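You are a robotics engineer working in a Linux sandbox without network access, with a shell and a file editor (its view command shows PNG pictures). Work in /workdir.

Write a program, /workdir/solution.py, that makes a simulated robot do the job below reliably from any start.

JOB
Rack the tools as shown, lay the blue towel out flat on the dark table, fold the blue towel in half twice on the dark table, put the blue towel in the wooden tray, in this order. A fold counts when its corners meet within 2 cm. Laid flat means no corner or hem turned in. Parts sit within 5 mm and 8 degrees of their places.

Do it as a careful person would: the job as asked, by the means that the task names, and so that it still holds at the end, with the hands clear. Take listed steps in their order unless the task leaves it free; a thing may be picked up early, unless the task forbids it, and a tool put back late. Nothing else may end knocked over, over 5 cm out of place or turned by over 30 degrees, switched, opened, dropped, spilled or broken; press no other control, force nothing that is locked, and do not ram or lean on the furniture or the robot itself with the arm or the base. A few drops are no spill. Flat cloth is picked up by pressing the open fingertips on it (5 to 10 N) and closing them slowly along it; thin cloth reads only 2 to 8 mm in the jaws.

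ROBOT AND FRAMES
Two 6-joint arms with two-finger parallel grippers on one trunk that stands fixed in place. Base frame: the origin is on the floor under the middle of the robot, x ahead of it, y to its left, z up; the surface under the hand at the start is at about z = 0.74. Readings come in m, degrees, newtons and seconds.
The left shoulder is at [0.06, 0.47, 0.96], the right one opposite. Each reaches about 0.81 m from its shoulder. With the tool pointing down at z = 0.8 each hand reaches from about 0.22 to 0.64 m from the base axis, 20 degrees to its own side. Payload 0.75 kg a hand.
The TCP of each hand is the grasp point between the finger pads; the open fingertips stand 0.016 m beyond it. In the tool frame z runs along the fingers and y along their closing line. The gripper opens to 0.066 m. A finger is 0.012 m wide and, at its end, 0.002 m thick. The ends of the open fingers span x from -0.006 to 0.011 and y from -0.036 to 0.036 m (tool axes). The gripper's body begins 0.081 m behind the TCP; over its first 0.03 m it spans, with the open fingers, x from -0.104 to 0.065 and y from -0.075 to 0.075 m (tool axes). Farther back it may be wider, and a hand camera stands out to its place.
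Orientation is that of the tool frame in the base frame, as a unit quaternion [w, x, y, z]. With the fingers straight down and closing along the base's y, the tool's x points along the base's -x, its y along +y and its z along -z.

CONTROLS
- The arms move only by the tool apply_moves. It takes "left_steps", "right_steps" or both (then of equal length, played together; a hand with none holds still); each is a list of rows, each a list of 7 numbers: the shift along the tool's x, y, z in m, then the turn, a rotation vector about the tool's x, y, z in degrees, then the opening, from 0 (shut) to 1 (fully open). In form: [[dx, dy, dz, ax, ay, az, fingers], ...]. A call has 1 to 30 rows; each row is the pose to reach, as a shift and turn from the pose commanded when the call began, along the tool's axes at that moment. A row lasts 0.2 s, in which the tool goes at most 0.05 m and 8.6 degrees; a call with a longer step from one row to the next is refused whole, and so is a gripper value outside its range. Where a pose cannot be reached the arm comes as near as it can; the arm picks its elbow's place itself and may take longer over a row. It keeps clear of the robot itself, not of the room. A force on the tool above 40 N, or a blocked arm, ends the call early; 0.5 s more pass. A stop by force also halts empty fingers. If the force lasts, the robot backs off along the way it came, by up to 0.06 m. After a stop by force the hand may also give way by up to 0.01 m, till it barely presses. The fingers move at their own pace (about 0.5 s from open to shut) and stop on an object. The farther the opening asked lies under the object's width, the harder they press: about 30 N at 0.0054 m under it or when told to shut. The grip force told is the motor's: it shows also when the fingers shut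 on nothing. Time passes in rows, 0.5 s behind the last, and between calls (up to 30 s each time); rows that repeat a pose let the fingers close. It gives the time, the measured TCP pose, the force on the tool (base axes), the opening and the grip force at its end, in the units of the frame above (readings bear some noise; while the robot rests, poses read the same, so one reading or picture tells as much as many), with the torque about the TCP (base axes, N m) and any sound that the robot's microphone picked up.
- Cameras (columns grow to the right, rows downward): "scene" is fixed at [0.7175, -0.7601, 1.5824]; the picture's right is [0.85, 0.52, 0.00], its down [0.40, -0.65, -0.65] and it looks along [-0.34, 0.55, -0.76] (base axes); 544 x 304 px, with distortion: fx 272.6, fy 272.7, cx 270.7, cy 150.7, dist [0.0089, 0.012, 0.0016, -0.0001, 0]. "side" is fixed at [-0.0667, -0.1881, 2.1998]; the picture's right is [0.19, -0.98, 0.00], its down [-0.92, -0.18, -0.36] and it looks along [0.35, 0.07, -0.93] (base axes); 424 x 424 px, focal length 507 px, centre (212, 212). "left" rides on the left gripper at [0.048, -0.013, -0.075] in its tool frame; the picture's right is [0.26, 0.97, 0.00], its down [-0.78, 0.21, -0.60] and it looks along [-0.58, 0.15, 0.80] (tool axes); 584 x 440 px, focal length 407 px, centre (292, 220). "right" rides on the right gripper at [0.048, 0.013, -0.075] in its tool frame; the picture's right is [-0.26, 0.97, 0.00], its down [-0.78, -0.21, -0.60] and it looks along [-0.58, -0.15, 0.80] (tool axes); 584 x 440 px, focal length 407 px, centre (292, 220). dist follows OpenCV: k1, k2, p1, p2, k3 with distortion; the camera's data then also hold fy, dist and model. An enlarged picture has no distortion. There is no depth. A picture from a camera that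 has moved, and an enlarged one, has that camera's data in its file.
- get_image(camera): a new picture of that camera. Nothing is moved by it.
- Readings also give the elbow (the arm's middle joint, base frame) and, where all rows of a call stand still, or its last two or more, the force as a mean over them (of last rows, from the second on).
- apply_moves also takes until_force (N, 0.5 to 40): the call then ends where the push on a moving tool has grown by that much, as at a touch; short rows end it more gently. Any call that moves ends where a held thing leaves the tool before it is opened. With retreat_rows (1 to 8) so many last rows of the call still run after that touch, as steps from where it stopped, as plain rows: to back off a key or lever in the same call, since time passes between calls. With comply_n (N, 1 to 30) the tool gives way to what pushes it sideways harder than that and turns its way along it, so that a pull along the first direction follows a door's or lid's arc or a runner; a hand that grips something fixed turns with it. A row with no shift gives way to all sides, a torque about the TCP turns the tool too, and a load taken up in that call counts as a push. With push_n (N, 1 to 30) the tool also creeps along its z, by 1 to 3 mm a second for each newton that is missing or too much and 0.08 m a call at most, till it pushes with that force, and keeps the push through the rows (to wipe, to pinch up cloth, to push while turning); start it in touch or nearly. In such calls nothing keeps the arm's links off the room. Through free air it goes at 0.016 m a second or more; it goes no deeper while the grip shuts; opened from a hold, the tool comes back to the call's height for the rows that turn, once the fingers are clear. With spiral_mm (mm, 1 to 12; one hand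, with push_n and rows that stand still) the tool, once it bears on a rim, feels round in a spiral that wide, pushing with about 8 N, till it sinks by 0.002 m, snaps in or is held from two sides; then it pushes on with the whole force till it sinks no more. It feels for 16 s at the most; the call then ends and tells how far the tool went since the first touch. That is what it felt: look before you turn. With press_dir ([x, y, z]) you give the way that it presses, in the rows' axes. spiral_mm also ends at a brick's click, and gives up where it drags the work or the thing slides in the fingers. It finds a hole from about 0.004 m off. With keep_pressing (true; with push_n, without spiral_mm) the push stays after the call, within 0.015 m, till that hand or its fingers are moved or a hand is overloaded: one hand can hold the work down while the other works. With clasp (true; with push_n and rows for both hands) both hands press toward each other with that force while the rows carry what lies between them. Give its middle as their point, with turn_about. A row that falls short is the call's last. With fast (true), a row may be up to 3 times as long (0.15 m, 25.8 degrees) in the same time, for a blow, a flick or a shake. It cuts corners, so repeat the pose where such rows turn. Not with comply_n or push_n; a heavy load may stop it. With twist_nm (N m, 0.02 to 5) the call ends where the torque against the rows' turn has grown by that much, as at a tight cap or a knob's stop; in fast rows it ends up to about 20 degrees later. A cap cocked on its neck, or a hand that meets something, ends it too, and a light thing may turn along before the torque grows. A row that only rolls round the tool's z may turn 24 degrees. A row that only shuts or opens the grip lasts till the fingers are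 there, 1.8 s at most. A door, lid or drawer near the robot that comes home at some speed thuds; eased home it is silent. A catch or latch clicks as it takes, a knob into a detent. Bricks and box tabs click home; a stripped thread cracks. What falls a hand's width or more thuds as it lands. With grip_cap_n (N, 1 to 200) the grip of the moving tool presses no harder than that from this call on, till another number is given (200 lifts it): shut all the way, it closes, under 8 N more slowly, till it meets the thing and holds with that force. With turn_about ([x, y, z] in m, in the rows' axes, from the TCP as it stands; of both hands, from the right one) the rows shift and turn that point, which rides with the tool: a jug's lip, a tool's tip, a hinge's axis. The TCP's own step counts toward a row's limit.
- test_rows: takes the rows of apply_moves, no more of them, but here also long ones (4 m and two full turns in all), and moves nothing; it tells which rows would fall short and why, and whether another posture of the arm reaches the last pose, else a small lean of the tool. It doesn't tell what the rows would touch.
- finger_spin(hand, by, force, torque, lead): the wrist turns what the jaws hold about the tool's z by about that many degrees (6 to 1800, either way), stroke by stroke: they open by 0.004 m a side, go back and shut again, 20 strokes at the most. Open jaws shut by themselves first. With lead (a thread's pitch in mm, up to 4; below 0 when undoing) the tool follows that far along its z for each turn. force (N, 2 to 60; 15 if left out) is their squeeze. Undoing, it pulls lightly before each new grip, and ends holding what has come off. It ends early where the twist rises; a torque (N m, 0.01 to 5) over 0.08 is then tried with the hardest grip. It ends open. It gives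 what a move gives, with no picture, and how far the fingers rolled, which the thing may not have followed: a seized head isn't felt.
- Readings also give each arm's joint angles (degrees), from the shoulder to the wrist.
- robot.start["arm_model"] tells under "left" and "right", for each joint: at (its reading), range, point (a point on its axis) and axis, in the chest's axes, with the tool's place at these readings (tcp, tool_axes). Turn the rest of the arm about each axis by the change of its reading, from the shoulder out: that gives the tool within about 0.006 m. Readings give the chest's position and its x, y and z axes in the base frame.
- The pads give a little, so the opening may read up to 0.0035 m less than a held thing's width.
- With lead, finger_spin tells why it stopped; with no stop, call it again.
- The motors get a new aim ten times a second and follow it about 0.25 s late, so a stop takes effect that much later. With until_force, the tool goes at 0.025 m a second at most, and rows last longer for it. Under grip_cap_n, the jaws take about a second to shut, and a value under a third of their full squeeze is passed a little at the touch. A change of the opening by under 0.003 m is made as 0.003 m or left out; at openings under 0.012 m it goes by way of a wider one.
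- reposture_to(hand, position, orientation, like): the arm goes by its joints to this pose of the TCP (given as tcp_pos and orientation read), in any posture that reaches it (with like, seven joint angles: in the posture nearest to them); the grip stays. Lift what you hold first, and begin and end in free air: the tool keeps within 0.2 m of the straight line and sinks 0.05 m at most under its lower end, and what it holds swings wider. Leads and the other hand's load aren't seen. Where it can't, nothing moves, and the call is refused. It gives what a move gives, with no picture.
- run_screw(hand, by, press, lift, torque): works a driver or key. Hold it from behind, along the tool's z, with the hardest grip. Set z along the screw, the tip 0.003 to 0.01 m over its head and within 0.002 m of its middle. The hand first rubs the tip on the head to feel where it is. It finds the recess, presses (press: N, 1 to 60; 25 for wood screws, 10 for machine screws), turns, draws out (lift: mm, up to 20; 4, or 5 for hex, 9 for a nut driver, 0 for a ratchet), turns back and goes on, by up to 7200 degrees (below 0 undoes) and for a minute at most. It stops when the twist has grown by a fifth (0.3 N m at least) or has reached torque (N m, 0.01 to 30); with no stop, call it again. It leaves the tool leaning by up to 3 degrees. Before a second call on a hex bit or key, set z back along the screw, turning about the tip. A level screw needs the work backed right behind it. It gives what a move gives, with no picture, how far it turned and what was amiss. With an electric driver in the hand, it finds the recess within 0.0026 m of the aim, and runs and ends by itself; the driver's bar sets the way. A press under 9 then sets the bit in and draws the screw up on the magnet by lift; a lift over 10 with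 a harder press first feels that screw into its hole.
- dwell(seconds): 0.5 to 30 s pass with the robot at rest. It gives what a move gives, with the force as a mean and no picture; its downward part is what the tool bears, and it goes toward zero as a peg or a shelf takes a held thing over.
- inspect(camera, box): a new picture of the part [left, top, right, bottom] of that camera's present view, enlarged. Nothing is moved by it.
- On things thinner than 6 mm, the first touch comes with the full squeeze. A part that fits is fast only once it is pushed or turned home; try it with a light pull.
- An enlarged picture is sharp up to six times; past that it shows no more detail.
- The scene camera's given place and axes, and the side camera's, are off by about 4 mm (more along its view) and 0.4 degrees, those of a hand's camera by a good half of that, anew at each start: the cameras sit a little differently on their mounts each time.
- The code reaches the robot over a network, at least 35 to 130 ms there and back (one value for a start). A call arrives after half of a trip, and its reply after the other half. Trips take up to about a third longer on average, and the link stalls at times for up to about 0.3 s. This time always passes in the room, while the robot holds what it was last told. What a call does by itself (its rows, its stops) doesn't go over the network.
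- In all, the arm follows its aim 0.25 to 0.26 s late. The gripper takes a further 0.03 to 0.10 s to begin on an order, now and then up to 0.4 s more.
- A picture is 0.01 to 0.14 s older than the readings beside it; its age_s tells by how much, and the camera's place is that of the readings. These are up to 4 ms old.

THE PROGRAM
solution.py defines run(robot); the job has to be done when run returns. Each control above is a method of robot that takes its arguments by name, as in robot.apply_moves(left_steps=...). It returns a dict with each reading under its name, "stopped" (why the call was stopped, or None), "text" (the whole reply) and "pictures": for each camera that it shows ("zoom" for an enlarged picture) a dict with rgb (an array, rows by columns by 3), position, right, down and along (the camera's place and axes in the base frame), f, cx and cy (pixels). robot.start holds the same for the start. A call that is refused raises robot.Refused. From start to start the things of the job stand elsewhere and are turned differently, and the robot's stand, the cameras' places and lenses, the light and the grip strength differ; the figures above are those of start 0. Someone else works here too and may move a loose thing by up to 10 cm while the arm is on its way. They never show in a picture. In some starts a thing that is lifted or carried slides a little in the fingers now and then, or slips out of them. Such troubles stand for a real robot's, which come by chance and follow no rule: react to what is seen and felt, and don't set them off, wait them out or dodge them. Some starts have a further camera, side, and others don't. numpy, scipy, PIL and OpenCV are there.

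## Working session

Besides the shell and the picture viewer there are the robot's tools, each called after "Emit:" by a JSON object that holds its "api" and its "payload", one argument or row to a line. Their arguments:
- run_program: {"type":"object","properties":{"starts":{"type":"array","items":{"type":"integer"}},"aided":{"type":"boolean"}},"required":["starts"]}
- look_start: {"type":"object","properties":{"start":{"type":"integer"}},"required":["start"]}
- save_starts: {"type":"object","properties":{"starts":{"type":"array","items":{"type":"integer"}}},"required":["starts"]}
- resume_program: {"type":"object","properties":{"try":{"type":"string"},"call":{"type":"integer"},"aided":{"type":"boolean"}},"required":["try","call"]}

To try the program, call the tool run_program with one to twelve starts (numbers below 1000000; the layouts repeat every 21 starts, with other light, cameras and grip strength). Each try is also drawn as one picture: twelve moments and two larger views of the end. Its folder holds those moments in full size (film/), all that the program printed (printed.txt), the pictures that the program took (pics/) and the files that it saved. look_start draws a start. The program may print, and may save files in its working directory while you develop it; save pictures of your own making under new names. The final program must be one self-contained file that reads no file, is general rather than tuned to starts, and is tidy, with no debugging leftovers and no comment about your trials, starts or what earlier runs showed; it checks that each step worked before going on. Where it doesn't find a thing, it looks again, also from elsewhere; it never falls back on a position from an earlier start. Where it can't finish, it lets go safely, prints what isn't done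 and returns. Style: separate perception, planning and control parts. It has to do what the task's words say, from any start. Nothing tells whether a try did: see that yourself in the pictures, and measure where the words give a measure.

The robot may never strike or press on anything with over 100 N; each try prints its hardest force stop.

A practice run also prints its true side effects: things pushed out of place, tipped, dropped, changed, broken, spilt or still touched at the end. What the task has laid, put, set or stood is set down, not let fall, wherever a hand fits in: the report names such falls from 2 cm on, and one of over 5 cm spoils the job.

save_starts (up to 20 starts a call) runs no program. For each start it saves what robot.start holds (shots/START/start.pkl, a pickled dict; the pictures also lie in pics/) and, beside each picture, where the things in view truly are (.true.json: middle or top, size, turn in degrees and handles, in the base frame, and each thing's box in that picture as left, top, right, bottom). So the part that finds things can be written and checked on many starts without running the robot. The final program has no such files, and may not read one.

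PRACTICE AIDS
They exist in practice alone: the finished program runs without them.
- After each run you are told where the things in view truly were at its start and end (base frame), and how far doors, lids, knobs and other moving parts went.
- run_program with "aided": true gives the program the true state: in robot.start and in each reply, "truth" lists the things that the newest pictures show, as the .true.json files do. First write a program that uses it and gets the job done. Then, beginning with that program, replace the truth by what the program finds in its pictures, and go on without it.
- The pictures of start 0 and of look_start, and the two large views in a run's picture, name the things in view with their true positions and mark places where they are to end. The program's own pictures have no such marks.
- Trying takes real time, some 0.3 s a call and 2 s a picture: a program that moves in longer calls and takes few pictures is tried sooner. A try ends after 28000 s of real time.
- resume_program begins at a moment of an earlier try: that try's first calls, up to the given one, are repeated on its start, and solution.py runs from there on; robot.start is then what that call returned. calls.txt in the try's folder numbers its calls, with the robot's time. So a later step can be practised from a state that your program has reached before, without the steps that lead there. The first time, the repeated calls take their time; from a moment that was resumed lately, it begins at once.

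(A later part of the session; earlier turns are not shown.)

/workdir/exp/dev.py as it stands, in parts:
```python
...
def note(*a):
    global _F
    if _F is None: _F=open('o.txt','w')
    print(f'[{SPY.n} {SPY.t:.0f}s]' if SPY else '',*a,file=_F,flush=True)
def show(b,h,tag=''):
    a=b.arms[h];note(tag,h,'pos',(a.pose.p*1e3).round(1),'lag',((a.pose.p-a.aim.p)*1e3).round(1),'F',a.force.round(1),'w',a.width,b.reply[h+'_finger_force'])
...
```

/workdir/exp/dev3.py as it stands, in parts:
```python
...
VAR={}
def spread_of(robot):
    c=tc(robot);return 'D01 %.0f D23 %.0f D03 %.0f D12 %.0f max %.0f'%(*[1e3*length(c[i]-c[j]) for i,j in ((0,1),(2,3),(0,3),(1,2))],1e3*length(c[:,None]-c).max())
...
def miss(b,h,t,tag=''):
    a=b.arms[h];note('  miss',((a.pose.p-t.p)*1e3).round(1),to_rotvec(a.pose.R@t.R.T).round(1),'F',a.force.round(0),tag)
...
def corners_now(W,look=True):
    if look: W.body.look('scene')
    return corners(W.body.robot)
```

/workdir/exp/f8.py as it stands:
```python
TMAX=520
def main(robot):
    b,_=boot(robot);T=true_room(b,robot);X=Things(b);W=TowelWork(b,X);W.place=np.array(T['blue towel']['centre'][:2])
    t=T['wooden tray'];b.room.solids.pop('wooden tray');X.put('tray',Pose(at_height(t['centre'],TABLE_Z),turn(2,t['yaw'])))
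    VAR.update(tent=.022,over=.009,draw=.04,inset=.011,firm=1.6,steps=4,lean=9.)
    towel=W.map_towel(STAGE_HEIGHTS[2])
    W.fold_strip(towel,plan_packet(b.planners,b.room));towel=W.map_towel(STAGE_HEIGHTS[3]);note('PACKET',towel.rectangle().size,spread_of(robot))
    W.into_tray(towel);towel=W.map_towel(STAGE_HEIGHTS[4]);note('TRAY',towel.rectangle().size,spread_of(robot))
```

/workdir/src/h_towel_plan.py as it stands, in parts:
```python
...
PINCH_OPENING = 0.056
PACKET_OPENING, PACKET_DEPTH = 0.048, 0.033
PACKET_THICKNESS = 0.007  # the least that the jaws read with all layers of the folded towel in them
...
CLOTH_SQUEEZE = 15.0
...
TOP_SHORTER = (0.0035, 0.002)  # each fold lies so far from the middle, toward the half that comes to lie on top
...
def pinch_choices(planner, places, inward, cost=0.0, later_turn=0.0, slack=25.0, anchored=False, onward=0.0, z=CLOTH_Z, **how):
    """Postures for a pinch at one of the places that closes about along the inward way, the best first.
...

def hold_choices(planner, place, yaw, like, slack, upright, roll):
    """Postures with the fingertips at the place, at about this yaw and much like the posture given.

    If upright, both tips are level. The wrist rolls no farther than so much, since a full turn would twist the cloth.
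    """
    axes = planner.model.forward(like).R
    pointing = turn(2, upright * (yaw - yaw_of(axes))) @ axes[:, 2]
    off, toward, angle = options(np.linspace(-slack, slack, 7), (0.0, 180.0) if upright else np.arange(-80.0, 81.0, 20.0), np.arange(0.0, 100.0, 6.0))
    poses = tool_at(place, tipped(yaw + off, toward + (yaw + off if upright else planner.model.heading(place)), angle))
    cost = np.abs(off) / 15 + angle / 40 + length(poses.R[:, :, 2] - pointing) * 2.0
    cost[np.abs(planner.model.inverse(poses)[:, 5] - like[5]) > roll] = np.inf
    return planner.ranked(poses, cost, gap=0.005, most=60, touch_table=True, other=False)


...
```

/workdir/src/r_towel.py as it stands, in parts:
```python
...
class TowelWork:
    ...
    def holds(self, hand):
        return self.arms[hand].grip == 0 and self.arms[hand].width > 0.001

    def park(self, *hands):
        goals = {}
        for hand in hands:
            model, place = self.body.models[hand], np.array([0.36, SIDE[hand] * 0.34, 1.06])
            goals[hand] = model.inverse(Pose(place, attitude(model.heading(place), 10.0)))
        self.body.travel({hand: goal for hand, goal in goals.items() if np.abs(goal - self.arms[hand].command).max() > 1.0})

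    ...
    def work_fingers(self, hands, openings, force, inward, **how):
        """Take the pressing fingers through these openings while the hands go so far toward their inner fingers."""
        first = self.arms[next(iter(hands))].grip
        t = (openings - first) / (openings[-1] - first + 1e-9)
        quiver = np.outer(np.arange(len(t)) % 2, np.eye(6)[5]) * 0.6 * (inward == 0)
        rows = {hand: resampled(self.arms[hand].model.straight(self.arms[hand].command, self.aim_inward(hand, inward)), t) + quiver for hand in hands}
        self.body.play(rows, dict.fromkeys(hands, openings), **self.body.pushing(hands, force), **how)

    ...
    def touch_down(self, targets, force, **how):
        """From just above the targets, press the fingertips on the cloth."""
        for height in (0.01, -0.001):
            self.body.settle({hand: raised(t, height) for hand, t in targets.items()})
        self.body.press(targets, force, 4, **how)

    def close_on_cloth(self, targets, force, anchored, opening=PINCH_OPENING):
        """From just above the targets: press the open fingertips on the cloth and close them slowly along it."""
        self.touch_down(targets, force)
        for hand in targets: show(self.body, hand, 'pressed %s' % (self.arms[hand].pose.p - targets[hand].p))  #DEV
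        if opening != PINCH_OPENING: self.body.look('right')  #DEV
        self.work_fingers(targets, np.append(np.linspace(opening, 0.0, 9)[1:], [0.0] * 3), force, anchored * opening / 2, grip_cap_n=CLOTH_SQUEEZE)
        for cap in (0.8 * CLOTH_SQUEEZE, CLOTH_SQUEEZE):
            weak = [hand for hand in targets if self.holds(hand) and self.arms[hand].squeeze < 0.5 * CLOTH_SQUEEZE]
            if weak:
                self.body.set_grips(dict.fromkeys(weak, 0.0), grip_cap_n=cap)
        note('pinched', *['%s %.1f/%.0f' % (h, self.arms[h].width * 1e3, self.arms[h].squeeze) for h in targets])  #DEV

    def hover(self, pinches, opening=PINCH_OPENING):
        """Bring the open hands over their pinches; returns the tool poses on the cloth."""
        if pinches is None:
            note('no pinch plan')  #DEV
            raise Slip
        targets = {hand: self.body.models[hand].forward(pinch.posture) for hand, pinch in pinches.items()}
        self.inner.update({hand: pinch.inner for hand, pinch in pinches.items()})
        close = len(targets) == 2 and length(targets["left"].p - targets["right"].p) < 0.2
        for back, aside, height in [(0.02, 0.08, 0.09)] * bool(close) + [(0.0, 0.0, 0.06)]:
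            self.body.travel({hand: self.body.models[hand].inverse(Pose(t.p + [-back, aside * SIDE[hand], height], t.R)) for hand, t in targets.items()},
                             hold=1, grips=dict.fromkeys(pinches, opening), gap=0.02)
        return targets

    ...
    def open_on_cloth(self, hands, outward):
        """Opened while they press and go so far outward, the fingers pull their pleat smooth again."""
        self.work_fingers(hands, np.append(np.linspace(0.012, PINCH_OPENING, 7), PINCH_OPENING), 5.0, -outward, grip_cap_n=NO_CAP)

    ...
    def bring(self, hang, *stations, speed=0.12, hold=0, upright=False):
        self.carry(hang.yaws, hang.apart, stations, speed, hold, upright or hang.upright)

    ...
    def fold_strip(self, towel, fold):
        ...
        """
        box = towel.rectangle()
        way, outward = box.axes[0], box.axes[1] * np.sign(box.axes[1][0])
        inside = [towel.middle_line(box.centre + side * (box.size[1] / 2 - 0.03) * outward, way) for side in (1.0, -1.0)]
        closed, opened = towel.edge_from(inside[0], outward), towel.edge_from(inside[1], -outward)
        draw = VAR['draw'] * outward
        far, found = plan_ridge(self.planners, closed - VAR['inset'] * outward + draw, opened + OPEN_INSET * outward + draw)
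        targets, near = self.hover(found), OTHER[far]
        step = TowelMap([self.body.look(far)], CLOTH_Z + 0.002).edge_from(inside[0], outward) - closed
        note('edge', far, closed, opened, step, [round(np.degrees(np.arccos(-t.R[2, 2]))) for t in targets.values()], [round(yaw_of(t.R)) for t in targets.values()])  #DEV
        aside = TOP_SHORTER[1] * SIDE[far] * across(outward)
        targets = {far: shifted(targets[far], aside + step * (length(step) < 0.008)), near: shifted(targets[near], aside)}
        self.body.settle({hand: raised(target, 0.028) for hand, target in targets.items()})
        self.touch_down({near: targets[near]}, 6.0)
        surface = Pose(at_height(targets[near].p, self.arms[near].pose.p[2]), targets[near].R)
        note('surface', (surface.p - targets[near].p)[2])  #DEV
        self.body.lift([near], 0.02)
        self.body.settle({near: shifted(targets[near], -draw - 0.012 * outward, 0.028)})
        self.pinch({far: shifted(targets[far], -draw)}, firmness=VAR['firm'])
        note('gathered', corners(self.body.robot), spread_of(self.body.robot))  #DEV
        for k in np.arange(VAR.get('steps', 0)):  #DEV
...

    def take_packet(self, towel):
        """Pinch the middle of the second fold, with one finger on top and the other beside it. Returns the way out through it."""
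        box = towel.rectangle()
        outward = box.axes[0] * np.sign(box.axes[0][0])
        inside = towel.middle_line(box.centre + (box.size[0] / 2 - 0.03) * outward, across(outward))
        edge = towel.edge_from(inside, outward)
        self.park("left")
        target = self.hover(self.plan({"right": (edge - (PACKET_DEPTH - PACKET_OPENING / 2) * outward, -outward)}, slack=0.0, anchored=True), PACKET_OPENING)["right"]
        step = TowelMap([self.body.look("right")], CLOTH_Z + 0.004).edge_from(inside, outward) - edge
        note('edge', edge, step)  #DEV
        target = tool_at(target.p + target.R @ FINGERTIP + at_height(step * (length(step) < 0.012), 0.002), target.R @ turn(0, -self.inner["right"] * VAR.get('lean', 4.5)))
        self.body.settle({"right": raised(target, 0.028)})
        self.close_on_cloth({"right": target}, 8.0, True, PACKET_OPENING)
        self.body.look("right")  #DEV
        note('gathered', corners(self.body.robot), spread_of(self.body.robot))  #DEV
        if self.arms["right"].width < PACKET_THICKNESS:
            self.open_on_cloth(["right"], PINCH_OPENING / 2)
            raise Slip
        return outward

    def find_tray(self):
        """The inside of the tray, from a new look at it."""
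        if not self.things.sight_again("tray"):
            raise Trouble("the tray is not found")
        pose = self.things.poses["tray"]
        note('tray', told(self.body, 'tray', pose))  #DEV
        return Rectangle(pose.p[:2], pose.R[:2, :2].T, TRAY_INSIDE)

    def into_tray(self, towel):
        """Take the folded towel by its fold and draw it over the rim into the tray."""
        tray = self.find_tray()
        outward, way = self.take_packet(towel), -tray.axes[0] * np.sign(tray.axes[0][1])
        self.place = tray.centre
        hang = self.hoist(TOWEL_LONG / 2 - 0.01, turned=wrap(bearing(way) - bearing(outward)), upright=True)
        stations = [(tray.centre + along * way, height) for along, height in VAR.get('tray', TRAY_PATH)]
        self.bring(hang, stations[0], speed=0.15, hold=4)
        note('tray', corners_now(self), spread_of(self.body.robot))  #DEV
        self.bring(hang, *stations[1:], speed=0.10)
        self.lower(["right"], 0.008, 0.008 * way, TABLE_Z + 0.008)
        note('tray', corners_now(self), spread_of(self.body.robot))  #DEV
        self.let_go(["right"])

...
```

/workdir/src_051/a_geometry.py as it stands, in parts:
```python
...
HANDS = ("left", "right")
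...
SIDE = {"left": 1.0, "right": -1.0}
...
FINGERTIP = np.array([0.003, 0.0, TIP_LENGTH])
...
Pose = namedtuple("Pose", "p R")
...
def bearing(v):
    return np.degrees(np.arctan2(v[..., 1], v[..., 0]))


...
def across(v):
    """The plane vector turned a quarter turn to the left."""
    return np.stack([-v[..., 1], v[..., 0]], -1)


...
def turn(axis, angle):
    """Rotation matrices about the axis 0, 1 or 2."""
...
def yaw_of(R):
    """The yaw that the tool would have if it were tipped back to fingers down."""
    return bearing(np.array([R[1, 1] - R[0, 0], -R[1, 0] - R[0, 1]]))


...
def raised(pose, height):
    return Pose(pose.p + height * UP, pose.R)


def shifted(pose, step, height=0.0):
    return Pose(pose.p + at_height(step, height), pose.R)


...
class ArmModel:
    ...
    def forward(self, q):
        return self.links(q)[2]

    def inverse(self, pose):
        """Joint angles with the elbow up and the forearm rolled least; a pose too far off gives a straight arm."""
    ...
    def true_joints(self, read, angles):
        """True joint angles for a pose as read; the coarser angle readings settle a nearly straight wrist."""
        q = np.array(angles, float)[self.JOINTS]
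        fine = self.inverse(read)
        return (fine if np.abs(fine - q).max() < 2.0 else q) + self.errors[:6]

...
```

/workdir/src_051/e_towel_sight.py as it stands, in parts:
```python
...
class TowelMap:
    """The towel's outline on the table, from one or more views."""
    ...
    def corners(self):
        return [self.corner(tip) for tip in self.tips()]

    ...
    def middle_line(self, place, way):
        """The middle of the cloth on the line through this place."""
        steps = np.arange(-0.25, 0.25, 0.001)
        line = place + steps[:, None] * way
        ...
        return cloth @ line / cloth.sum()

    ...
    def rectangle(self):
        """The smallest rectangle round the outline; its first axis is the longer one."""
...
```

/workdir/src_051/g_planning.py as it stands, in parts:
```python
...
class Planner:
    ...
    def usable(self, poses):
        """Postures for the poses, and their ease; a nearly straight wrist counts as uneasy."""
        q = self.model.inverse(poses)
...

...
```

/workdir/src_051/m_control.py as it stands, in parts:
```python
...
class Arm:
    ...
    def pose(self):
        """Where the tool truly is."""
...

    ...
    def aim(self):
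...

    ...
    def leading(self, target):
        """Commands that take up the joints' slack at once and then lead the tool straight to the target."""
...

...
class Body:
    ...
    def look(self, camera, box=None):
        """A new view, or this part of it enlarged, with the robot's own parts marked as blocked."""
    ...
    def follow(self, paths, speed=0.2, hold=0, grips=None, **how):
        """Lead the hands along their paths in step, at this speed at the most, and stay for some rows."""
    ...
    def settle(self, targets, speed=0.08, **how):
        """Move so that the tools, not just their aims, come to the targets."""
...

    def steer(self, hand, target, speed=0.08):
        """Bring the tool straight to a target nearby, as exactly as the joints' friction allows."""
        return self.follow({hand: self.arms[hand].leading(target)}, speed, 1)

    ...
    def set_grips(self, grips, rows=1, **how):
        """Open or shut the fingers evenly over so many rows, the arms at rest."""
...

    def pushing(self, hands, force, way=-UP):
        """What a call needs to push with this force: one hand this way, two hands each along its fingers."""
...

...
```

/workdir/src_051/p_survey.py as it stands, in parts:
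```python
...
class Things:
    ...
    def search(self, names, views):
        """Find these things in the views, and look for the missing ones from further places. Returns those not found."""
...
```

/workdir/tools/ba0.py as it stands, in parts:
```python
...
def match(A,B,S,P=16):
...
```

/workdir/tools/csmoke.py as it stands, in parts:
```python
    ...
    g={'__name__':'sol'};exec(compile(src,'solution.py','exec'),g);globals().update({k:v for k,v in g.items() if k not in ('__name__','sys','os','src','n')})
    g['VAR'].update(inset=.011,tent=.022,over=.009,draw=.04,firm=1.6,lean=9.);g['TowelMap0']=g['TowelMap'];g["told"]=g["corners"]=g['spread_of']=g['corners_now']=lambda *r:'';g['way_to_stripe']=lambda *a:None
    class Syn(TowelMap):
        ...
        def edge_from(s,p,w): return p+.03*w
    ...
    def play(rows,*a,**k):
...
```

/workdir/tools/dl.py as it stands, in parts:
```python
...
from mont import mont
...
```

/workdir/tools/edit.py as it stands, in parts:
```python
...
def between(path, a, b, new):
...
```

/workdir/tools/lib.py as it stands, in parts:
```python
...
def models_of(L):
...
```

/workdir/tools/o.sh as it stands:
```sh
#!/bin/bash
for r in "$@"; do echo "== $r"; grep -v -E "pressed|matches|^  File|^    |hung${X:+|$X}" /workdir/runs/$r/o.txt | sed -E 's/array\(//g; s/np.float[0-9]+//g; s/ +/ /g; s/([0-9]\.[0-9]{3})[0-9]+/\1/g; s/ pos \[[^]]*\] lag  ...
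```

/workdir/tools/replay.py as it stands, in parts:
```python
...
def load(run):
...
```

```bash
cd /workdir; ls -t runs | head -2; r=$(ls -t runs | head -1); W=200 tools/o.sh $r | grep -v miss
```

```text
052_start98
051_start5
== 052_start98
[13 249s] MAP 4 share .497 misfit .006 un 11.18 [.377 .143] [.3 .3 .3 .3] [293 272 743] [299 270] [299 -103] [302 -98 752] open .54
[17 258s] edge L [.425 .084 ] [.286 .082] [-.026 -.000] [0 33] [1 1]
[21 263s] surface .000
~ L .0/4 ~ L .0/19 ~ L 2.7/18 [45 296s] gathered [330 256 743] [334 253] [328 -101] [331 -94 752] open .46 D01 5 D23 13 D03 350 D12 354 max 357
[47 298s] drawn 0 .002 [331 262 743] [335 258] [341 -91] [344 -83 752] open .45 D01 6 D23 13 D03 345 D12 349 max 353
[49 301s] drawn 1 .002 [328 259 743] [332 256] [338 -89] [341 -82 752] open .46 D01 5 D23 13 D03 341 D12 345 max 348
[51 302s] drawn 2 .002 [327 256 743] [331 254] [337 -84] [342 -76 752] open .46 D01 5 D23 14 D03 332 D12 338 max 340
[53 303s] drawn 3 .002 [327 252 743] [332 250] [338 -80] [342 -73 752] open .46 D01 6 D23 13 D03 325 D12 330 max 332
[56 306s] tent [330 247 743] [335 244] [341 -74] [346 -67 752] open .45 D01 6 D23 13 D03 315 D12 318 max 321
[59 312s] gathered .003 16.6 [.399 .086] [.111 .000] [321 232 743] [326 229] [335 -63] [340 -57 752] open .43 D01 6 D23 13 D03 290 D12 292 max 295
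[67 327s] down [308 -87 744] [309 -79 743] [310 -74] [321 -67] open .23 [[450. 56.] [449. -55.]]
[78 346s] MAP 3 share .255 misfit .021 un 16.55 [.204 .144] [.8 .3 .4 1.5] [308 -87 744] [309 -79 743] [310 -74] [321 -67] open .26
[78 346s] PACKET [.204 .144] D01 8 D23 13 D03 24 D12 5 max 24
[80 352s] again tray 1.01
[80 352s] tray est-true [-7.7 -.8 0. ] tilt .0/0
[82 355s] edge [.485 .006] [-.007 -.001]
~ R 9.9/10 [90 364s] gathered [310 -87 745] [305 -78] [307 -73] [318 -66] open .24 D01 11 D23 13 D03 23 D12 5 max 23
[94 372s] tray [336 -18 751] [448 49] [471 9] [344 -21 751] open .18 D01 131 D23 131 D03 9 D12 46 max 138
[97 378s] tray [314 -155 749] [366 -89 754] [486 -105 744] [315 -152 747] open .32 D01 84 D23 177 D03 4 D12 121 max 179
[103 385s] MAP 2 share .306 misfit .080 un 15.43 [.296 .170] [2.5 .5 1.8 1.8] [314 -155 749] [367 -89 754] [486 -104 744] [315 -152 747] open .33
[103 385s] TRAY [.296 .170] D01 85 D23 178 D03 4 D12 120 max 179
```

```bash
cd /workdir/tools; rm -f ../view/a.png; grep -n "pressed" ../runs/052_start98/o.txt | cut -c1-200; python sh.py 4 .75 052_start98:28,36,45,47,51,56,59,82,89,90,94,97
```

```text
4:[27 270s] pressed [ 0.0029 -0.0046 -0.0001] left pos [420.6  81.4 757.9] lag [-1.2  1.5  3. ] F [-1.9  1.8  7.4] w 0.0562 1.6
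6:[34 281s] pressed [ 0.005  -0.0056  0.0005] left pos [422.7  80.4 758.5] lag [-1.6  0.2  3. ] F [-3.9  4.   8.9] w 0.0559 0.6
8:[41 291s] pressed [ 0.0016 -0.0056 -0.0007] left pos [419.3  80.3 757.3] lag [ 0.3 -0.1  3. ] F [-4.8  5.4 13.4] w 0.0562 0.1
25:[86 360s] pressed [-0.0003 -0.0005  0.0024] right pos [472.8  -5.1 761.6] lag [-4.4 -3.7  3. ] F [-11.3 -11.   10.1] w 0.0467 0.1
```

View /workdir/view/a.png

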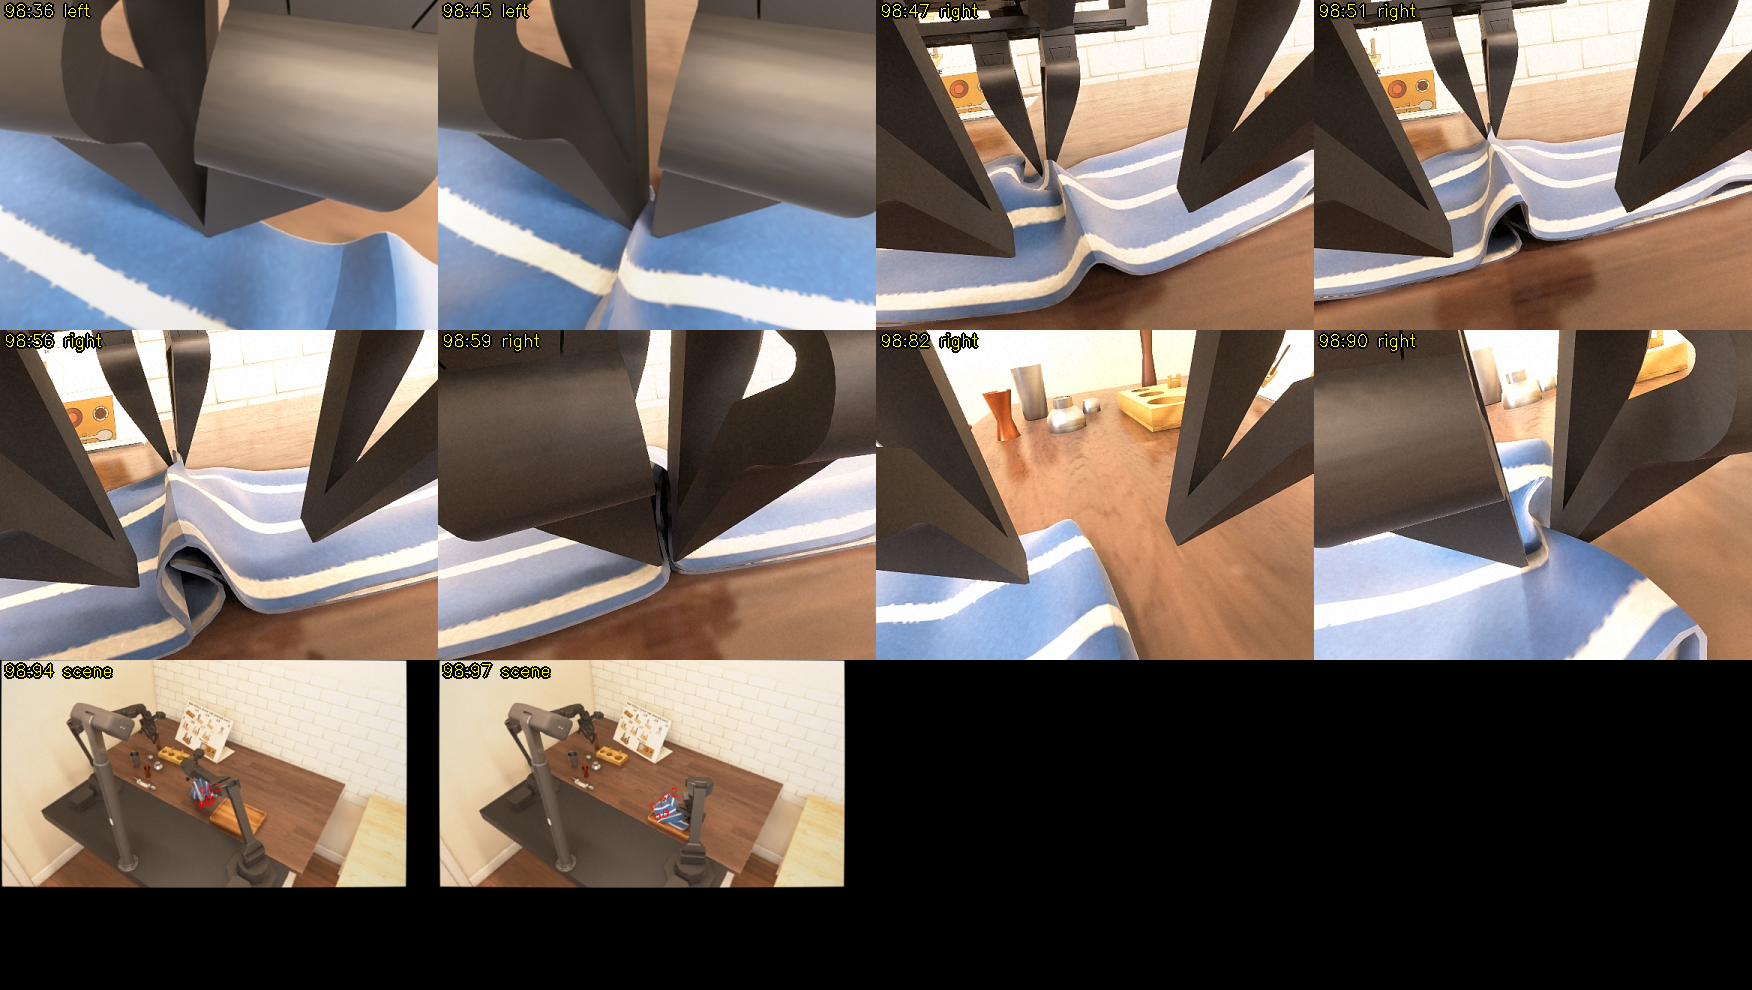

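```bash
cd /workdir/tools; sed -n 1,60p lib.py
```

```text
import sys,glob,os
os.environ.setdefault('OMP_NUM_THREADS','1');os.environ.setdefault('OPENBLAS_NUM_THREADS','1')
sys.path.insert(0,'/workdir/tools')
from dl import *
for f in sorted(glob.glob('/workdir/src/*.py')): exec(compile(open(f).read(),f,'exec'))
def start_of(L):
    s=dict(L[0][2]);s['pictures']={c:{**p,'rgb':cv2.imdecode(p['rgb'],1)} for c,p in s['pictures'].items()};return s
def models_of(L):
    s=start_of(L);return {h:ArmModel(h,s) for h in HANDS}
def mkview(v,models):
    h=v['cam'];V=View(v,models.get(h),v['read'][h+'_gripper_width'] if h in HANDS else 0);V.call=v['call'];V.cam=h;V.truth=v.get('truth');V.read=v['read'];return V

def allviews(run,cams=HANDS):
    L,V=load(run);M=models_of(L)
    e=[r['errors'] for _,_,r in L if 'errors' in r]
    if e:
        for h in HANDS: M[h].errors=e[-1][h]
    elif os.path.exists(f'/workdir/runs/{run}/cal.pkl'):
        for h,x in pickle.load(open(f'/workdir/runs/{run}/cal.pkl','rb')).items(): M[h].errors=x
    return L,M,{v['call']:mkview(v,M) for v in V if v['cam'] in cams and v['call']>0 and not v['zoom']}
def tr(v,name):
    for t in v.truth or []:
        if t['name']==name and 'top' not in t: return t
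def up(im): return np.ascontiguousarray(im[::-1,::-1,::-1] if im.ndim==3 else im[::-1,::-1])
def truth(L,last=False):
    T={}
    for _,_,r in (L if last else L[::-1]):
        for t in r.get('truth') or []: T[t['name']+('T' if 'top' in t else '')]=t
    return T
```

```bash
cd /workdir/tools; cat > lean.py <<'EOF'
import sys,re
from lib import *
def pose_of(M,h,r):
    w,x,y,z=r[h+'_orientation'];rd=Pose(np.array(r[h+'_tcp_pos']),Rotation.from_quat([x,y,z,w]).as_matrix())
    return M[h].forward(M[h].true_joints(rd,r[h+'_joint angles']))
for d in sorted(glob.glob('/workdir/runs/%s_*'%sys.argv[1])):
    run=os.path.basename(d);L,_=load(run);M=models_of(L);e=[r['errors'] for _,_,r in L if 'errors' in r][-1]
    for h in HANDS: M[h].errors=e[h]
    tag=''
    for line in open(d+'/o.txt'):
        if ' stripe ' in line: tag='F1'
        if re.search(r'\] edge (left|right)',line): tag='F2'
        if 'MAP' in line: tag=''
        m=re.match(r'\[(\d+) .*pressed \[(.*?)\] (left|right)',line)
        if m and tag:
            n,h=int(m[1]),m[3];off=np.array(m[2].split(),float)*1e3;P=[pose_of(M,h,L[n+k][2]) for k in (-1,0,1)]
            print(run[4:],tag,h[0],'off',off.round(1),'lean',[round(float(np.degrees(np.arcsin(p.R[2,1]))),1) for p in P],'yaw %.0f'%yaw_of(P[1].R),'tilt %.0f'%np.degrees(np.arccos(-P[1].R[2,2])),'slide',((P[2].p-P[1].p)*1e3).round(1),'w %.1f'%(L[n+1][2][h+'_gripper_width']*1e3),'tq',np.round(np.array(L[n][2][h+'_wrist_torque'])@P[1].R[:,0],2))
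EOF
python lean.py 051 | cut -c1-170; python lean.py 052 | cut -c1-170
```

```text
start14 F1 l off [ 0.3  1.6 -0.7] lean [-0.2, 0.1, 0.2] yaw -91 tilt 0 slide [ 0.8 -1.9 -0.2] w 2.6 tq 0.42
start14 F1 r off [ 0.4 -0.7  0.3] lean [0.1, -0.2, -0.7] yaw 88 tilt 0 slide [1.  3.8 0.3] w 2.6 tq -0.35
start25 F1 l off [ 1.6 -2.3  1.6] lean [0.4, 0.6, 0.5] yaw -92 tilt 1 slide [-0.1 -1.1 -0.3] w 2.8 tq 0.45
start25 F1 r off [ 0.1 -2.3 -1.4] lean [0.3, 0.1, -0.2] yaw 88 tilt 13 slide [0.7 0.2 0.1] w 12.6 tq -0.18
start26 F1 l off [-2.1  1.5 -1.4] lean [-0.5, -0.3, 0.1] yaw -88 tilt 0 slide [ 3.  -1.3  0.5] w 10.4 tq -0.0
start26 F1 r off [ 1.3  0.2 -0.2] lean [0.1, -0.2, -0.4] yaw 92 tilt 0 slide [2.2 2.6 0. ] w 2.5 tq -0.28
start26 F2 r off [1.  2.4 0.2] lean [1.0, 1.1, 1.6] yaw -2 tilt 1 slide [ 5.9 -1.  -0.3] w 0.0 tq 0.41
start26 F2 r off [ 3.2  2.4 -0.3] lean [-1.1, -0.3, 0.3] yaw -2 tilt 1 slide [ 1.   3.8 -0.1] w 4.0 tq -0.01
start47 F1 l off [ 0.6 -1.3 -1.3] lean [0.0, 0.3, 0.3] yaw -90 tilt 1 slide [1.  0.5 0.2] w 2.5 tq 0.29
start47 F1 r off [-0.2 -0.3 -0.3] lean [-0.1, -0.2, -0.2] yaw 90 tilt 0 slide [-0.4  1.   0.1] w 2.5 tq -0.27
start47 F2 r off [2.8 6.1 0.9] lean [1.6, 1.6, 2.2] yaw 0 tilt 4 slide [ 4.5  1.1 -1. ] w 3.6 tq 0.2
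start5 F1 l off [-0.4 -1.1 -1.4] lean [-0.1, 0.3, 0.2] yaw -90 tilt 0 slide [ 0.1 -0.9  0.3] w 2.3 tq 0.28
start5 F1 r off [-1.5 -0.8 -1. ] lean [0.2, 0.2, -0.5] yaw 90 tilt 0 slide [2.4 2.8 0.1] w 2.8 tq -0.02
start5 F2 r off [4.4 4.4 2.6] lean [0.9, 1.4, 1.6] yaw 0 tilt 5 slide [ 2.9  0.4 -3.7] w 0.0 tq 0.09
start5 F2 r off [ 2.9  1.9 -1.4] lean [-0.8, -0.2, 0.3] yaw 0 tilt 4 slide [ 3.6  1.7 -0.2] w 1.9 tq 0.26
start56 F1 l off [-0.9  0.6 -1. ] lean [-0.5, -0.2, 0.1] yaw -90 tilt 0 slide [ 2.  -2.1  0.2] w 2.8 tq 0.17
start56 F1 r off [-0.3  0.6 -0.6] lean [0.2, 0.1, -0.3] yaw 90 tilt 0 slide [2.1 2.2 0. ] w 2.5 tq -0.25
start56 F2 l off [ 4.4 -4.5  0.2] lean [-1.3, -1.3, -1.6] yaw 0 tilt 8 slide [ 2.   0.5 -0.9] w 0.0 tq -0.16
start56 F2 l off [ 4.2 -3.4  0.2] lean [-2.0, -2.2, -2.3] yaw 1 tilt 8 slide [ 3.6  2.2 -0.9] w 0.0 tq -0.47
start56 F2 l off [ 1.8 -2.4 -0.5] lean [1.0, 0.2, -0.1] yaw -0 tilt 8 slide [ 1.6 -1.2 -0.1] w 11.2 tq 0.02
start68 F1 l off [ 0.7 -1.2 -0.6] lean [0.2, 0.4, 0.3] yaw -88 tilt 1 slide [-0.9 -0.5  0.1] w 2.6 tq 0.29
start68 F1 r off [ 1.9  1.2 -0.2] lean [-0.1, -0.3, -0.8] yaw 92 tilt 0 slide [2.3 3.1 0.1] w 2.6 tq -0.43
start77 F1 l off [-0.7  1.1 -1.5] lean [-0.1, -0.1, 0.3] yaw -90 tilt 0 slide [ 2.1 -2.3  0.2] w 2.5 tq 0.38
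start77 F1 r off [-0.6  1.3 -0.9] lean [0.3, 0.1, -0.3] yaw 90 tilt 0 slide [ 0.7  2.4 -0.1] w 12.6 tq -0.18
start77 F2 l off [ 1.6 -2.8 -0.5] lean [-0.7, -0.9, -1.0] yaw 0 tilt 1 slide [ 2.1 -0.6 -0.4] w 1.9 tq -0.42
start89 F1 l off [-2.  -0.9 -0.4] lean [-0.5, -0.4, 0.1] yaw -89 tilt 0 slide [ 3.4  0.1 -0.1] w 2.8 tq -0.11
start89 F1 r off [-0.5 -0.6 -0.1] lean [0.2, 0.2, -0.0] yaw 91 tilt 0 slide [2.  0.4 0.3] w 2.5 tq 0.01
start89 F2 r off [3.5 5.5 3.9] lean [1.0, 1.7, 1.9] yaw -0 tilt 2 slide [ 4.5 -1.  -3.7] w 0.0 tq 0.09
start89 F2 r off [4.2 2.7 0. ] lean [-0.1, 0.2, 0.3] yaw -0 tilt 1 slide [ 0.3  0.1 -0.4] w 48.7 tq 0.23
start98 F1 l off [-1.5  1.8 -1.3] lean [-0.5, -0.4, -0.1] yaw -92 tilt 0 slide [ 2.5 -1.6  0.3] w 2.7 tq 0.14
start98 F1 r off [-0.2  0.1 -0.5] lean [0.0, -0.1, -0.5] yaw 88 tilt 0 slide [ 1.5  2.4 -0.1] w 3.0 tq -0.4
start98 F2 l off [ 3.  -4.7 -0.2] lean [-1.1, -1.1, -1.6] yaw -0 tilt 1 slide [ 5.1 -0.6 -0.6] w 0.0 tq -0.28
start98 F2 l off [ 3.1 -3.3  0.7] lean [-1.9, -2.1, -2.7] yaw -0 tilt 2 slide [ 5.9  1.5 -1.4] w 0.0 tq -0.28
start98 F2 l off [ 2.6 -3.  -0.6] lean [1.4, 0.6, 0.1] yaw -0 tilt 1 slide [ 0.8 -3.2 -0.1] w 10.6 tq 0.16
start98 F2 l off [ 2.9 -4.6 -0.1] lean [-1.1, -1.5, -1.5] yaw 1 tilt 2 slide [ 5.4  3.3 -0.6] w 0.0 tq -0.61
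start98 F2 l off [ 5.  -5.6  0.5] lean [-2.0, -2.7, -3.2] yaw 1 tilt 3 slide [ 7.1  2.3 -1.2] w 0.0 tq -0.69
start98 F2 l off [ 1.6 -5.6 -0.7] lean [0.8, 0.2, -0.2] yaw 0 tilt 1 slide [ 2.3 -2.1 -0.1] w 12.5 tq 0.0
```

```bash
cd /workdir; grep -n "steer(" src/*.py | cut -c1-140; tools/e.sh <<'EOF'
import re
p='src/m_control.py'
sub(p,'''    def steer(self, hand, target, speed=0.08):
        """Bring the tool straight to a target nearby, as exactly as the joints' friction allows."""
        return self.follow({hand: self.arms[hand].leading(target)}, speed, 1)''','''    def steer(self, targets, speed=0.08):
        """Bring the tools straight to targets nearby, as exactly as the joints' friction allows."""
        return self.follow({hand: self.arms[hand].leading(target) for hand, target in targets.items()}, speed, 1)''')
for f in ('src/m_control.py','src/q_rack.py','src/r_towel.py'):
    out=[]
    for line in open(f):
        m=re.search(r'\.steer\((hand|far|near), ',line)
        if m:
            i=m.end();depth=0;j=i
            while not(depth==0 and line[j] in ',)'):
                depth+=line[j] in '([';depth-=line[j] in ')]';j+=1
            line=line[:m.start()]+'.steer({'+m[1]+': '+line[i:j]+'}'+line[j:]
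        out.append(line)
    open(f,'w').write(''.join(out))
p='src/r_towel.py'
sub(p,'''        for height in (0.01, -0.001):
            self.body.settle({hand: raised(t, height) for hand, t in targets.items()})
''','''        for height in (0.012, 0.002):
            self.body.steer({hand: raised(t, height) for hand, t in targets.items()})
''')
between(p,"        step = TowelMap([self.body.look(far)]","        self.body.settle({hand: raised(target, 0.028)",'''        note('edge', far, closed, opened, [round(np.degrees(np.arccos(-t.R[2, 2]))) for t in targets.values()], [round(yaw_of(t.R)) for t in targets.values()])  #DEV
        targets = {hand: shifted(target, TOP_SHORTER[1] * SIDE[far] * across(outward), 0.002) for hand, target in targets.items()}
''')
between(p,"    def take_packet(self","    def find_tray(self",'''    def take_packet(self, towel):
        """Pinch the middle of the second fold. Returns the way out through it.

        The inner finger holds all layers down, and the outer one stays low beside them to push them all up into a pleat.
        """
        box, arm = towel.rectangle(), self.arms["right"]
        outward = box.axes[0] * np.sign(box.axes[0][0])
        edge = towel.edge_from(towel.middle_line(box.centre + (box.size[0] / 2 - 0.03) * outward, across(outward)), outward)
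        self.park("left")
        level = self.hover(plan_scoop(self.planners["right"], edge - VAR['bite'] * outward, outward), PACKET_OPENING)["right"]
        gaps, inner = np.append(np.linspace(PACKET_OPENING, 0.0, 16), [0.0] * 3), self.inner["right"]
        poses = scooping(raised(level, 0.006), inner, outward, gaps)
        first = Pose(poses.p[0], poses.R[0])
        self.body.settle({"right": raised(first, 0.028)})
        self.touch_down({"right": first}, 8.0)
        miss(self.body, 'right', first, 'edge %s' % edge);self.body.look("right")  #DEV
        rows = arm.model.inverse(Pose(poses.p + arm.aim.p - first.p, arm.aim.R @ first.R.T @ poses.R))
        for part in VAR.get('parts', []):  #DEV
            self.body.play({"right": rows[part]}, {"right": gaps[part]}, **self.body.pushing(["right"], 8.0), grip_cap_n=CLOTH_SQUEEZE);self.body.look('right');self.body.look('left')  #DEV
            miss(self.body, 'right', Pose(poses.p[part][-1], poses.R[part][-1]), arm.width);rows = arm.model.inverse(Pose(poses.p + arm.aim.p - poses.p[part][-1], arm.aim.R @ poses.R[part][-1].T @ poses.R))  #DEV
        if 'parts' in VAR: rows, gaps = rows[part.stop - 1:], gaps[part.stop - 1:]  #DEV
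        self.body.play({"right": rows[1:]}, {"right": gaps[1:]}, **self.body.pushing(["right"], 8.0), grip_cap_n=CLOTH_SQUEEZE)
        self.tighten(["right"])
        self.body.look("right");miss(self.body, 'right', Pose(poses.p[-1], poses.R[-1]))  #DEV
        note('scooped', arm.width, arm.squeeze, corners(self.body.robot), spread_of(self.body.robot))  #DEV
        if arm.width < PACKET_THICKNESS:
            self.open_on_cloth(["right"], PINCH_OPENING / 2)
            raise Slip
        return outward

''')
between(p,"    def close_on_cloth(self","    def hover(self",'''    def close_on_cloth(self, targets, force, anchored):
        """From just above the targets: press the open fingertips on the cloth and close them slowly along it."""
        self.touch_down(targets, force)
        for hand in targets: show(self.body, hand, 'pressed %s' % (self.arms[hand].pose.p - targets[hand].p))  #DEV
        self.work_fingers(targets, np.append(np.linspace(PINCH_OPENING, 0.0, 9)[1:], [0.0] * 3), force, anchored * PINCH_OPENING / 2, grip_cap_n=CLOTH_SQUEEZE)
        self.tighten(targets)
        note('pinched', *['%s %.1f/%.0f' % (h, self.arms[h].width * 1e3, self.arms[h].squeeze) for h in targets])  #DEV

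    def tighten(self, hands):
        """Shut again the fingers that have stopped on the cloth with too little squeeze."""
        for cap in (0.8 * CLOTH_SQUEEZE, CLOTH_SQUEEZE):
            weak = [hand for hand in hands if self.holds(hand) and self.arms[hand].squeeze < 0.5 * CLOTH_SQUEEZE]
            if weak:
                self.body.set_grips(dict.fromkeys(weak, 0.0), grip_cap_n=cap)

''')
sub(p,"        note('tray', corners_now(self), spread_of(self.body.robot))  #DEV\n        self.bring(hang, *stations[1:]","        note('tray', self.arms['right'].width, corners_now(self), spread_of(self.body.robot))  #DEV\n        self.bring(hang, *stations[1:]")
p='src/h_towel_plan.py'
sub(p,"PACKET_OPENING, PACKET_DEPTH = 0.048, 0.033","PACKET_OPENING, PACKET_DEPTH, PACKET_STEP = 0.060, 0.046, 0.006")
sub(p,"def hold_choices(",'''def scooping(level, inner, outward, gaps):
    """From a level pose with the jaws open: poses for these gaps that keep the inner fingertip in place and the outer one lower by a step."""
    lean = np.degrees(np.arcsin(PACKET_STEP / np.maximum(gaps, 0.020)))
    axes = turn(2, bearing(outward)) @ turn(1, lean) @ turn(2, -bearing(outward)) @ level.R
    pin = level.p + level.R @ (FINGERTIP + [0.0, inner * gaps[0] / 2, 0.0])
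    return Pose(pin - axes @ FINGERTIP - axes[..., 1] * inner * np.maximum(gaps, 0.010)[:, None] / 2, axes)


def plan_scoop(planner, pin, outward):
    """A level Pinch with the inner finger at the pin, from which the hand can go on to scoop; None if there is none."""
    for pinch in pinch_choices(planner, pin + PACKET_OPENING / 2 * outward, -outward, slack=0.0, other=False):
        poses = scooping(planner.model.forward(pinch.posture), pinch.inner, outward, np.linspace(PACKET_OPENING, 0.020, 5))
        if planner.usable(poses)[1].min() > 3.0:
            return {planner.arm.hand: pinch}
    return None


def hold_choices(''')
EOF
grep -n "steer(" src/*.py | cut -c1-160; sed -i 's/firm=1.6,lean=9.)/firm=1.2,bite=.046)/; s/draw=.04/draw=.025/' tools/csmoke.py
sed -i 's/VAR.update(.*/VAR.update(tent=.022,over=.007,draw=.025,inset=.012,firm=1.2,steps=0,bite=.046,parts=[slice(1,7),slice(7,11)])/' exp/f8.py; tools/build.sh exp/f8.py; cd tools; ONLY="f2 t+ t-" python csmoke.py 2>&1 | cut -c1-200 | head -22
```

```text
src/m_control.py:212:    def steer(self, hand, target, speed=0.08):
src/m_control.py:220:                self.steer(hand, raised(target, height))
src/m_control.py:238:                went = self.steer(hand, raised(goal, height - more / TOOL_STIFFNESS))
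src/q_rack.py:51:        self.body.steer(hand, raised(arm.pose, height * np.cumprod(ease[1:] > min(ease[0], 0.0) - 1.0).mean()))
src/q_rack.py:83:        self.body.steer(hand, raised(grasp(), entry + 0.016))
src/q_rack.py:178:        self.body.steer(hand, raised(home(), part.depth + 0.018))
src/q_rack.py:200:        self.body.steer(hold.hand, raised(tool, 0.008))
src/r_towel.py:435:            self.body.steer(far, shifted(targets[far], draw * (k / VAR['steps'] - 1), VAR['tent']), 0.04)  #DEV
src/r_towel.py:437:        self.body.steer(far, raised(targets[far], VAR['tent']), 0.04)
src/r_towel.py:438:        self.body.steer(near, raised(surface, 0.02))
src/r_towel.py:441:        self.body.steer(near, raised(surface, VAR['over']))
src/m_control.py:212:    def steer(self, targets, speed=0.08):
src/m_control.py:220:                self.steer({hand: raised(target, height)})
src/m_control.py:238:                went = self.steer({hand: raised(goal, height - more / TOOL_STIFFNESS)})
src/q_rack.py:51:        self.body.steer({hand: raised(arm.pose, height * np.cumprod(ease[1:] > min(ease[0], 0.0) - 1.0).mean())})
src/q_rack.py:83:        self.body.steer({hand: raised(grasp(), entry + 0.016)})
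src/q_rack.py:178:        self.body.steer({hand: raised(home(), part.depth + 0.018)})
src/q_rack.py:200:        self.body.steer(hold.hand, raised(tool, 0.008))
src/r_towel.py:103:            self.body.steer({hand: raised(t, height) for hand, t in targets.items()})
src/r_towel.py:436:            self.body.steer({far: shifted(targets[far], draw * (k / VAR['steps'] - 1), VAR['tent'])}, 0.04)  #DEV
src/r_towel.py:438:        self.body.steer({far: raised(targets[far], VAR['tent'])}, 0.04)
src/r_towel.py:439:        self.body.steer({near: raised(surface, 0.02)})
src/r_towel.py:442:        self.body.steer({near: raised(surface, VAR['over'])})
0 [ 0.415 -0.09 ] crowd 0.00 [ 0.48 -0.08] f2 46 gap 14 t+ 33 gap 269 t- 31 gap 267 []
1 [ 0.415 -0.055] crowd 1.38 [ 0.48 -0.08] f2 46 gap 15 t+ 33 gap 269 t- 31 gap 267 []
2 [ 0.415 -0.09 ] crowd 0.00 [ 0.48 -0.08] f2 46 gap 14 t+ 33 gap 269 t- 31 gap 267 []
3 [0.415 0.055] crowd 0.19 [ 0.48 -0.03] f2 47 gap 12 t+ 33 gap 210 t- 31 gap 211 []
4 [0.415 0.06 ] crowd 0.00 [ 0.48 -0.03] f2 46 gap 13 t+ 33 gap 215 t- 31 gap 216 []
5 [ 0.415 -0.03 ] crowd 0.00 [ 0.48 -0.08] f2 46 gap 15 t+ 33 gap 269 t- 31 gap 267 []
6 [0.415 0.05 ] crowd 0.00 [ 0.48 -0.06] f2 48 gap 11 t+ 33 gap 255 t- 31 gap 256 []
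7 [ 0.405 -0.055] crowd 0.00 [ 0.48 -0.08] f2 47 gap 15 t+ 33 gap 269 t- 31 gap 267 []
8 [0.415 0.015] crowd 0.00 [ 0.48 -0.08] f2 48 gap 18 t+ 33 gap 269 t- 30 gap 267 []
9 [ 0.415 -0.115] crowd 0.00 [ 0.48 -0.08] f2 46 gap 24 t+ 33 gap 269 t- 31 gap 267 []
10 [0.415 0.005] crowd 0.00 [ 0.48 -0.08] f2 48 gap 13 t+ 33 gap 269 t- 30 gap 267 []
11 [ 0.415 -0.11 ] crowd 0.15 [ 0.48 -0.08] f2 48 gap 15 t+ 33 gap 269 t- 31 gap 267 []
12 [ 0.41 -0.02] crowd 0.00 [ 0.48 -0.08] f2 46 gap 18 t+ 33 gap 269 t- 31 gap 267 []
13 [ 0.405 -0.115] crowd 0.08 [ 0.48 -0.08] f2 46 gap 22 t+ 33 gap 269 t- 31 gap 267 []
14 [0.405 0.105] crowd 0.00 [0.48 0.  ] f2 48 gap 15 t+ Slip()@['into_tray', 'take_packet', 'hover'] t- 29 gap 185 []
15 [0.415 0.005] crowd 0.00 [ 0.48 -0.08] f2 48 gap 13 t+ 33 gap 264 t- 30 gap 271 []
16 [ 0.415 -0.095] crowd 0.00 [ 0.48 -0.08] f2 48 gap 15 t+ 33 gap 269 t- 31 gap 267 []
17 [ 0.415 -0.005] crowd 0.00 [ 0.48 -0.08] f2 46 gap 19 t+ 33 gap 269 t- 31 gap 267 []
18 [ 0.415 -0.01 ] crowd 0.00 [ 0.48 -0.08] f2 45 gap 19 t+ 33 gap 269 t- 31 gap 267 []
19 [ 0.415 -0.075] crowd 0.00 [ 0.48 -0.08] f2 46 gap 15 t+ 33 gap 269 t- 31 gap 267 []
20 [0.415 0.01 ] crowd 0.00 [ 0.48 -0.08] f2 48 gap 12 t+ 33 gap 269 t- 31 gap 267 []
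```

```bash
cd /workdir; sed -i 's/self.body.steer(hold.hand, raised(tool, 0.008))/self.body.steer({hold.hand: raised(tool, 0.008)})/' src/q_rack.py; tools/build.sh exp/f8.py
```

```text
(no output)
```

Emit:
{"api": "resume_program", "payload": {
  "try": "051_start98",
  "call": 142,
  "aided": true
}}

```text
start 98: the program ran to its end; ended at 341 s after 70 calls; force stops 0; side effects: none; picture: runs/053_start98/film.png
truly, at the start (base frame, m): tool stand middle [0.61, 0.401, 0.766], turned 94.0 degrees; small shaker middle [0.394, 0.551, 0.789], turned 128.0 degrees; copper jigger middle [0.361, 0.415, 0.776], turned -30.0 degrees; walnut muddler middle [0.629, 0.554, 0.816], turned -174.0 degrees; short bar spoon middle [0.285, 0.377, 0.757], turned -90.0 degrees; strainer top middle [0.457, 0.412, 0.764], turned -64.0 degrees; shaker cap middle [0.456, 0.268, 0.751], turned 134.0 degrees; blue towel middle [0.626, -0.236, 0.76], its own corners [[0.63, -0.317, 0.744], [0.729, -0.297, 0.741], [0.647, -0.232, 0.798], [0.505, -0.258, 0.741]], 23% lying open; dark table top [0.63, 0.1, 0.74], turned -90.0 degrees; wooden tray top [0.372, -0.237, 0.746], turned -88.0 degrees; wooden tray middle [0.372, -0.237, 0.755], turned -88.0 degrees; spoon rest middle [0.285, 0.382, 0.748], turned -90.0 degrees
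truly, at the end (base frame, m): tool stand middle [0.61, 0.401, 0.766], turned 94.0 degrees; small shaker middle [0.394, 0.551, 0.789], turned 128.0 degrees; copper jigger middle [0.361, 0.415, 0.776], turned -30.0 degrees; walnut muddler middle [0.629, 0.554, 0.816], turned -174.0 degrees; short bar spoon middle [0.285, 0.377, 0.757], turned -90.0 degrees; strainer top middle [0.457, 0.412, 0.764], turned -64.0 degrees; shaker cap middle [0.505, 0.522, 0.751], turned 135.0 degrees; blue towel middle [0.37, -0.012, 0.744], its own corners [[0.29, -0.085, 0.741], [0.272, -0.056, 0.743], [0.27, -0.063, 0.741], [0.298, -0.088, 0.741]], 27% lying open; dark table top [0.63, 0.1, 0.74], turned -90.0 degrees; wooden tray top [0.372, -0.237, 0.746], turned -88.0 degrees; wooden tray middle [0.372, -0.237, 0.755], turned -88.0 degrees; spoon rest middle [0.285, 0.382, 0.748], turned -90.0 degrees
ward, way = self.take_packet(towel), -tray.axes[0] * np.sign(tray.axes[0][1])
                   ~~~~~~~~~~~~~~~~^^^^^^^
  File "solution.py", line 2661, in take_packet
    raise Slip
<run_path>.Slip

wall 250 cpu 3
```

```bash
cd /workdir; r=$(ls -t runs | head -1); W=200 tools/o.sh $r; cd tools; python lean.py ${r%%_*} | cut -c1-170
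```

```text
== 053_start98
[12 251s] MAP 3 share .500 misfit .011 un 11.12 [.387 .143] [.4 .3 1.2] [293 272 743] [299 270] [299 -103] [302 -98 752] open .54
[15 260s] edge L [.426 .083] [.286 .081] [0 33] [1 1]
[19 265s] surface -.001
~ L 4.2/15 [27 275s] gathered [313 257 743] [318 254] [311 -96] [313 -90 752] open .47 D01 6 D23 13 D03 347 D12 350 max 353
[30 279s] tent [311 253 743] [317 251] [323 -79] [326 -73 752] open .47 D01 7 D23 12 D03 326 D12 330 max 332
[31 280s] miss [-.9 -0. -.2] [.2 -0. .2] F [-0. 2. 2.] 
[33 284s] gathered .004 17.5 [.382 .086] [.108 .008] [294 229] [313 243] [324 -79] [321 -65 751] open .44 D01 24 D23 17 D03 295 D12 322 max 322
[41 299s] down [303 -87] [285 -60 743] [283 -67] [313 -90] open .24 [[449. 54.] [449. -56.]]
[52 319s] MAP 3 share .261 misfit .017 un 16.41 [.208 .143] [.5 .5 .5 1.8 2.8] [299 -86] [282 -58 743] [280 -65] [309 -89] open .27
[52 319s] PACKET [.208 .143] D01 33 D23 38 D03 10 D12 8 max 41
[54 324s] again tray .9
[54 324s] tray est-true [-2.1 -.3 0. ] tilt .0/0
[59 332s] miss [1.6 1.2 1.1] [.5 .2 -.7] F [-8. -8. 8.] edge [.478 -.008 ]
[63 334s] miss [16.2 -.2 .8] [1.9 -2.2 -.8] F [0. -2. 7.] .036
[66 336s] miss [23.2 -2.4 1.1] [2.2 -2.9 -1.6] F [3. -1. 10.] .020
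[67 338s] ! {'stopped': 'stopped in row 4 R hand: the held thing L the tool; the commanded pose is now the measured one'}
[69 338s] miss [22.9 -2.7 -1.9] [2.2 -1.8 -2. ] F [1. 1. 1.] 
[69 338s] scooped .0 13.8 [290 -85] [272 -56 743] [270 -63] [298 -88] open .27 D01 34 D23 38 D03 9 D12 8 max 41
[70 341s] Traceback most recent call last:
<run_path>.Slip

start98 F2 l off [ 3.3 -3.  -2.6] lean [-0.2, -0.6, -1.2] yaw 1 tilt 1 slide [ 2.4 -2.8  0.1] w 4.2 tq -0.44
```

```bash
cd /workdir/tools; rm -f ../view/a.png; python sh.py 4 .75 053_start98:30,33,59,61,64,69 051_start47:232,235 051_start89:267 051_start77:195 051_start5:381 051_start56:258
```

```text
(no output)
```

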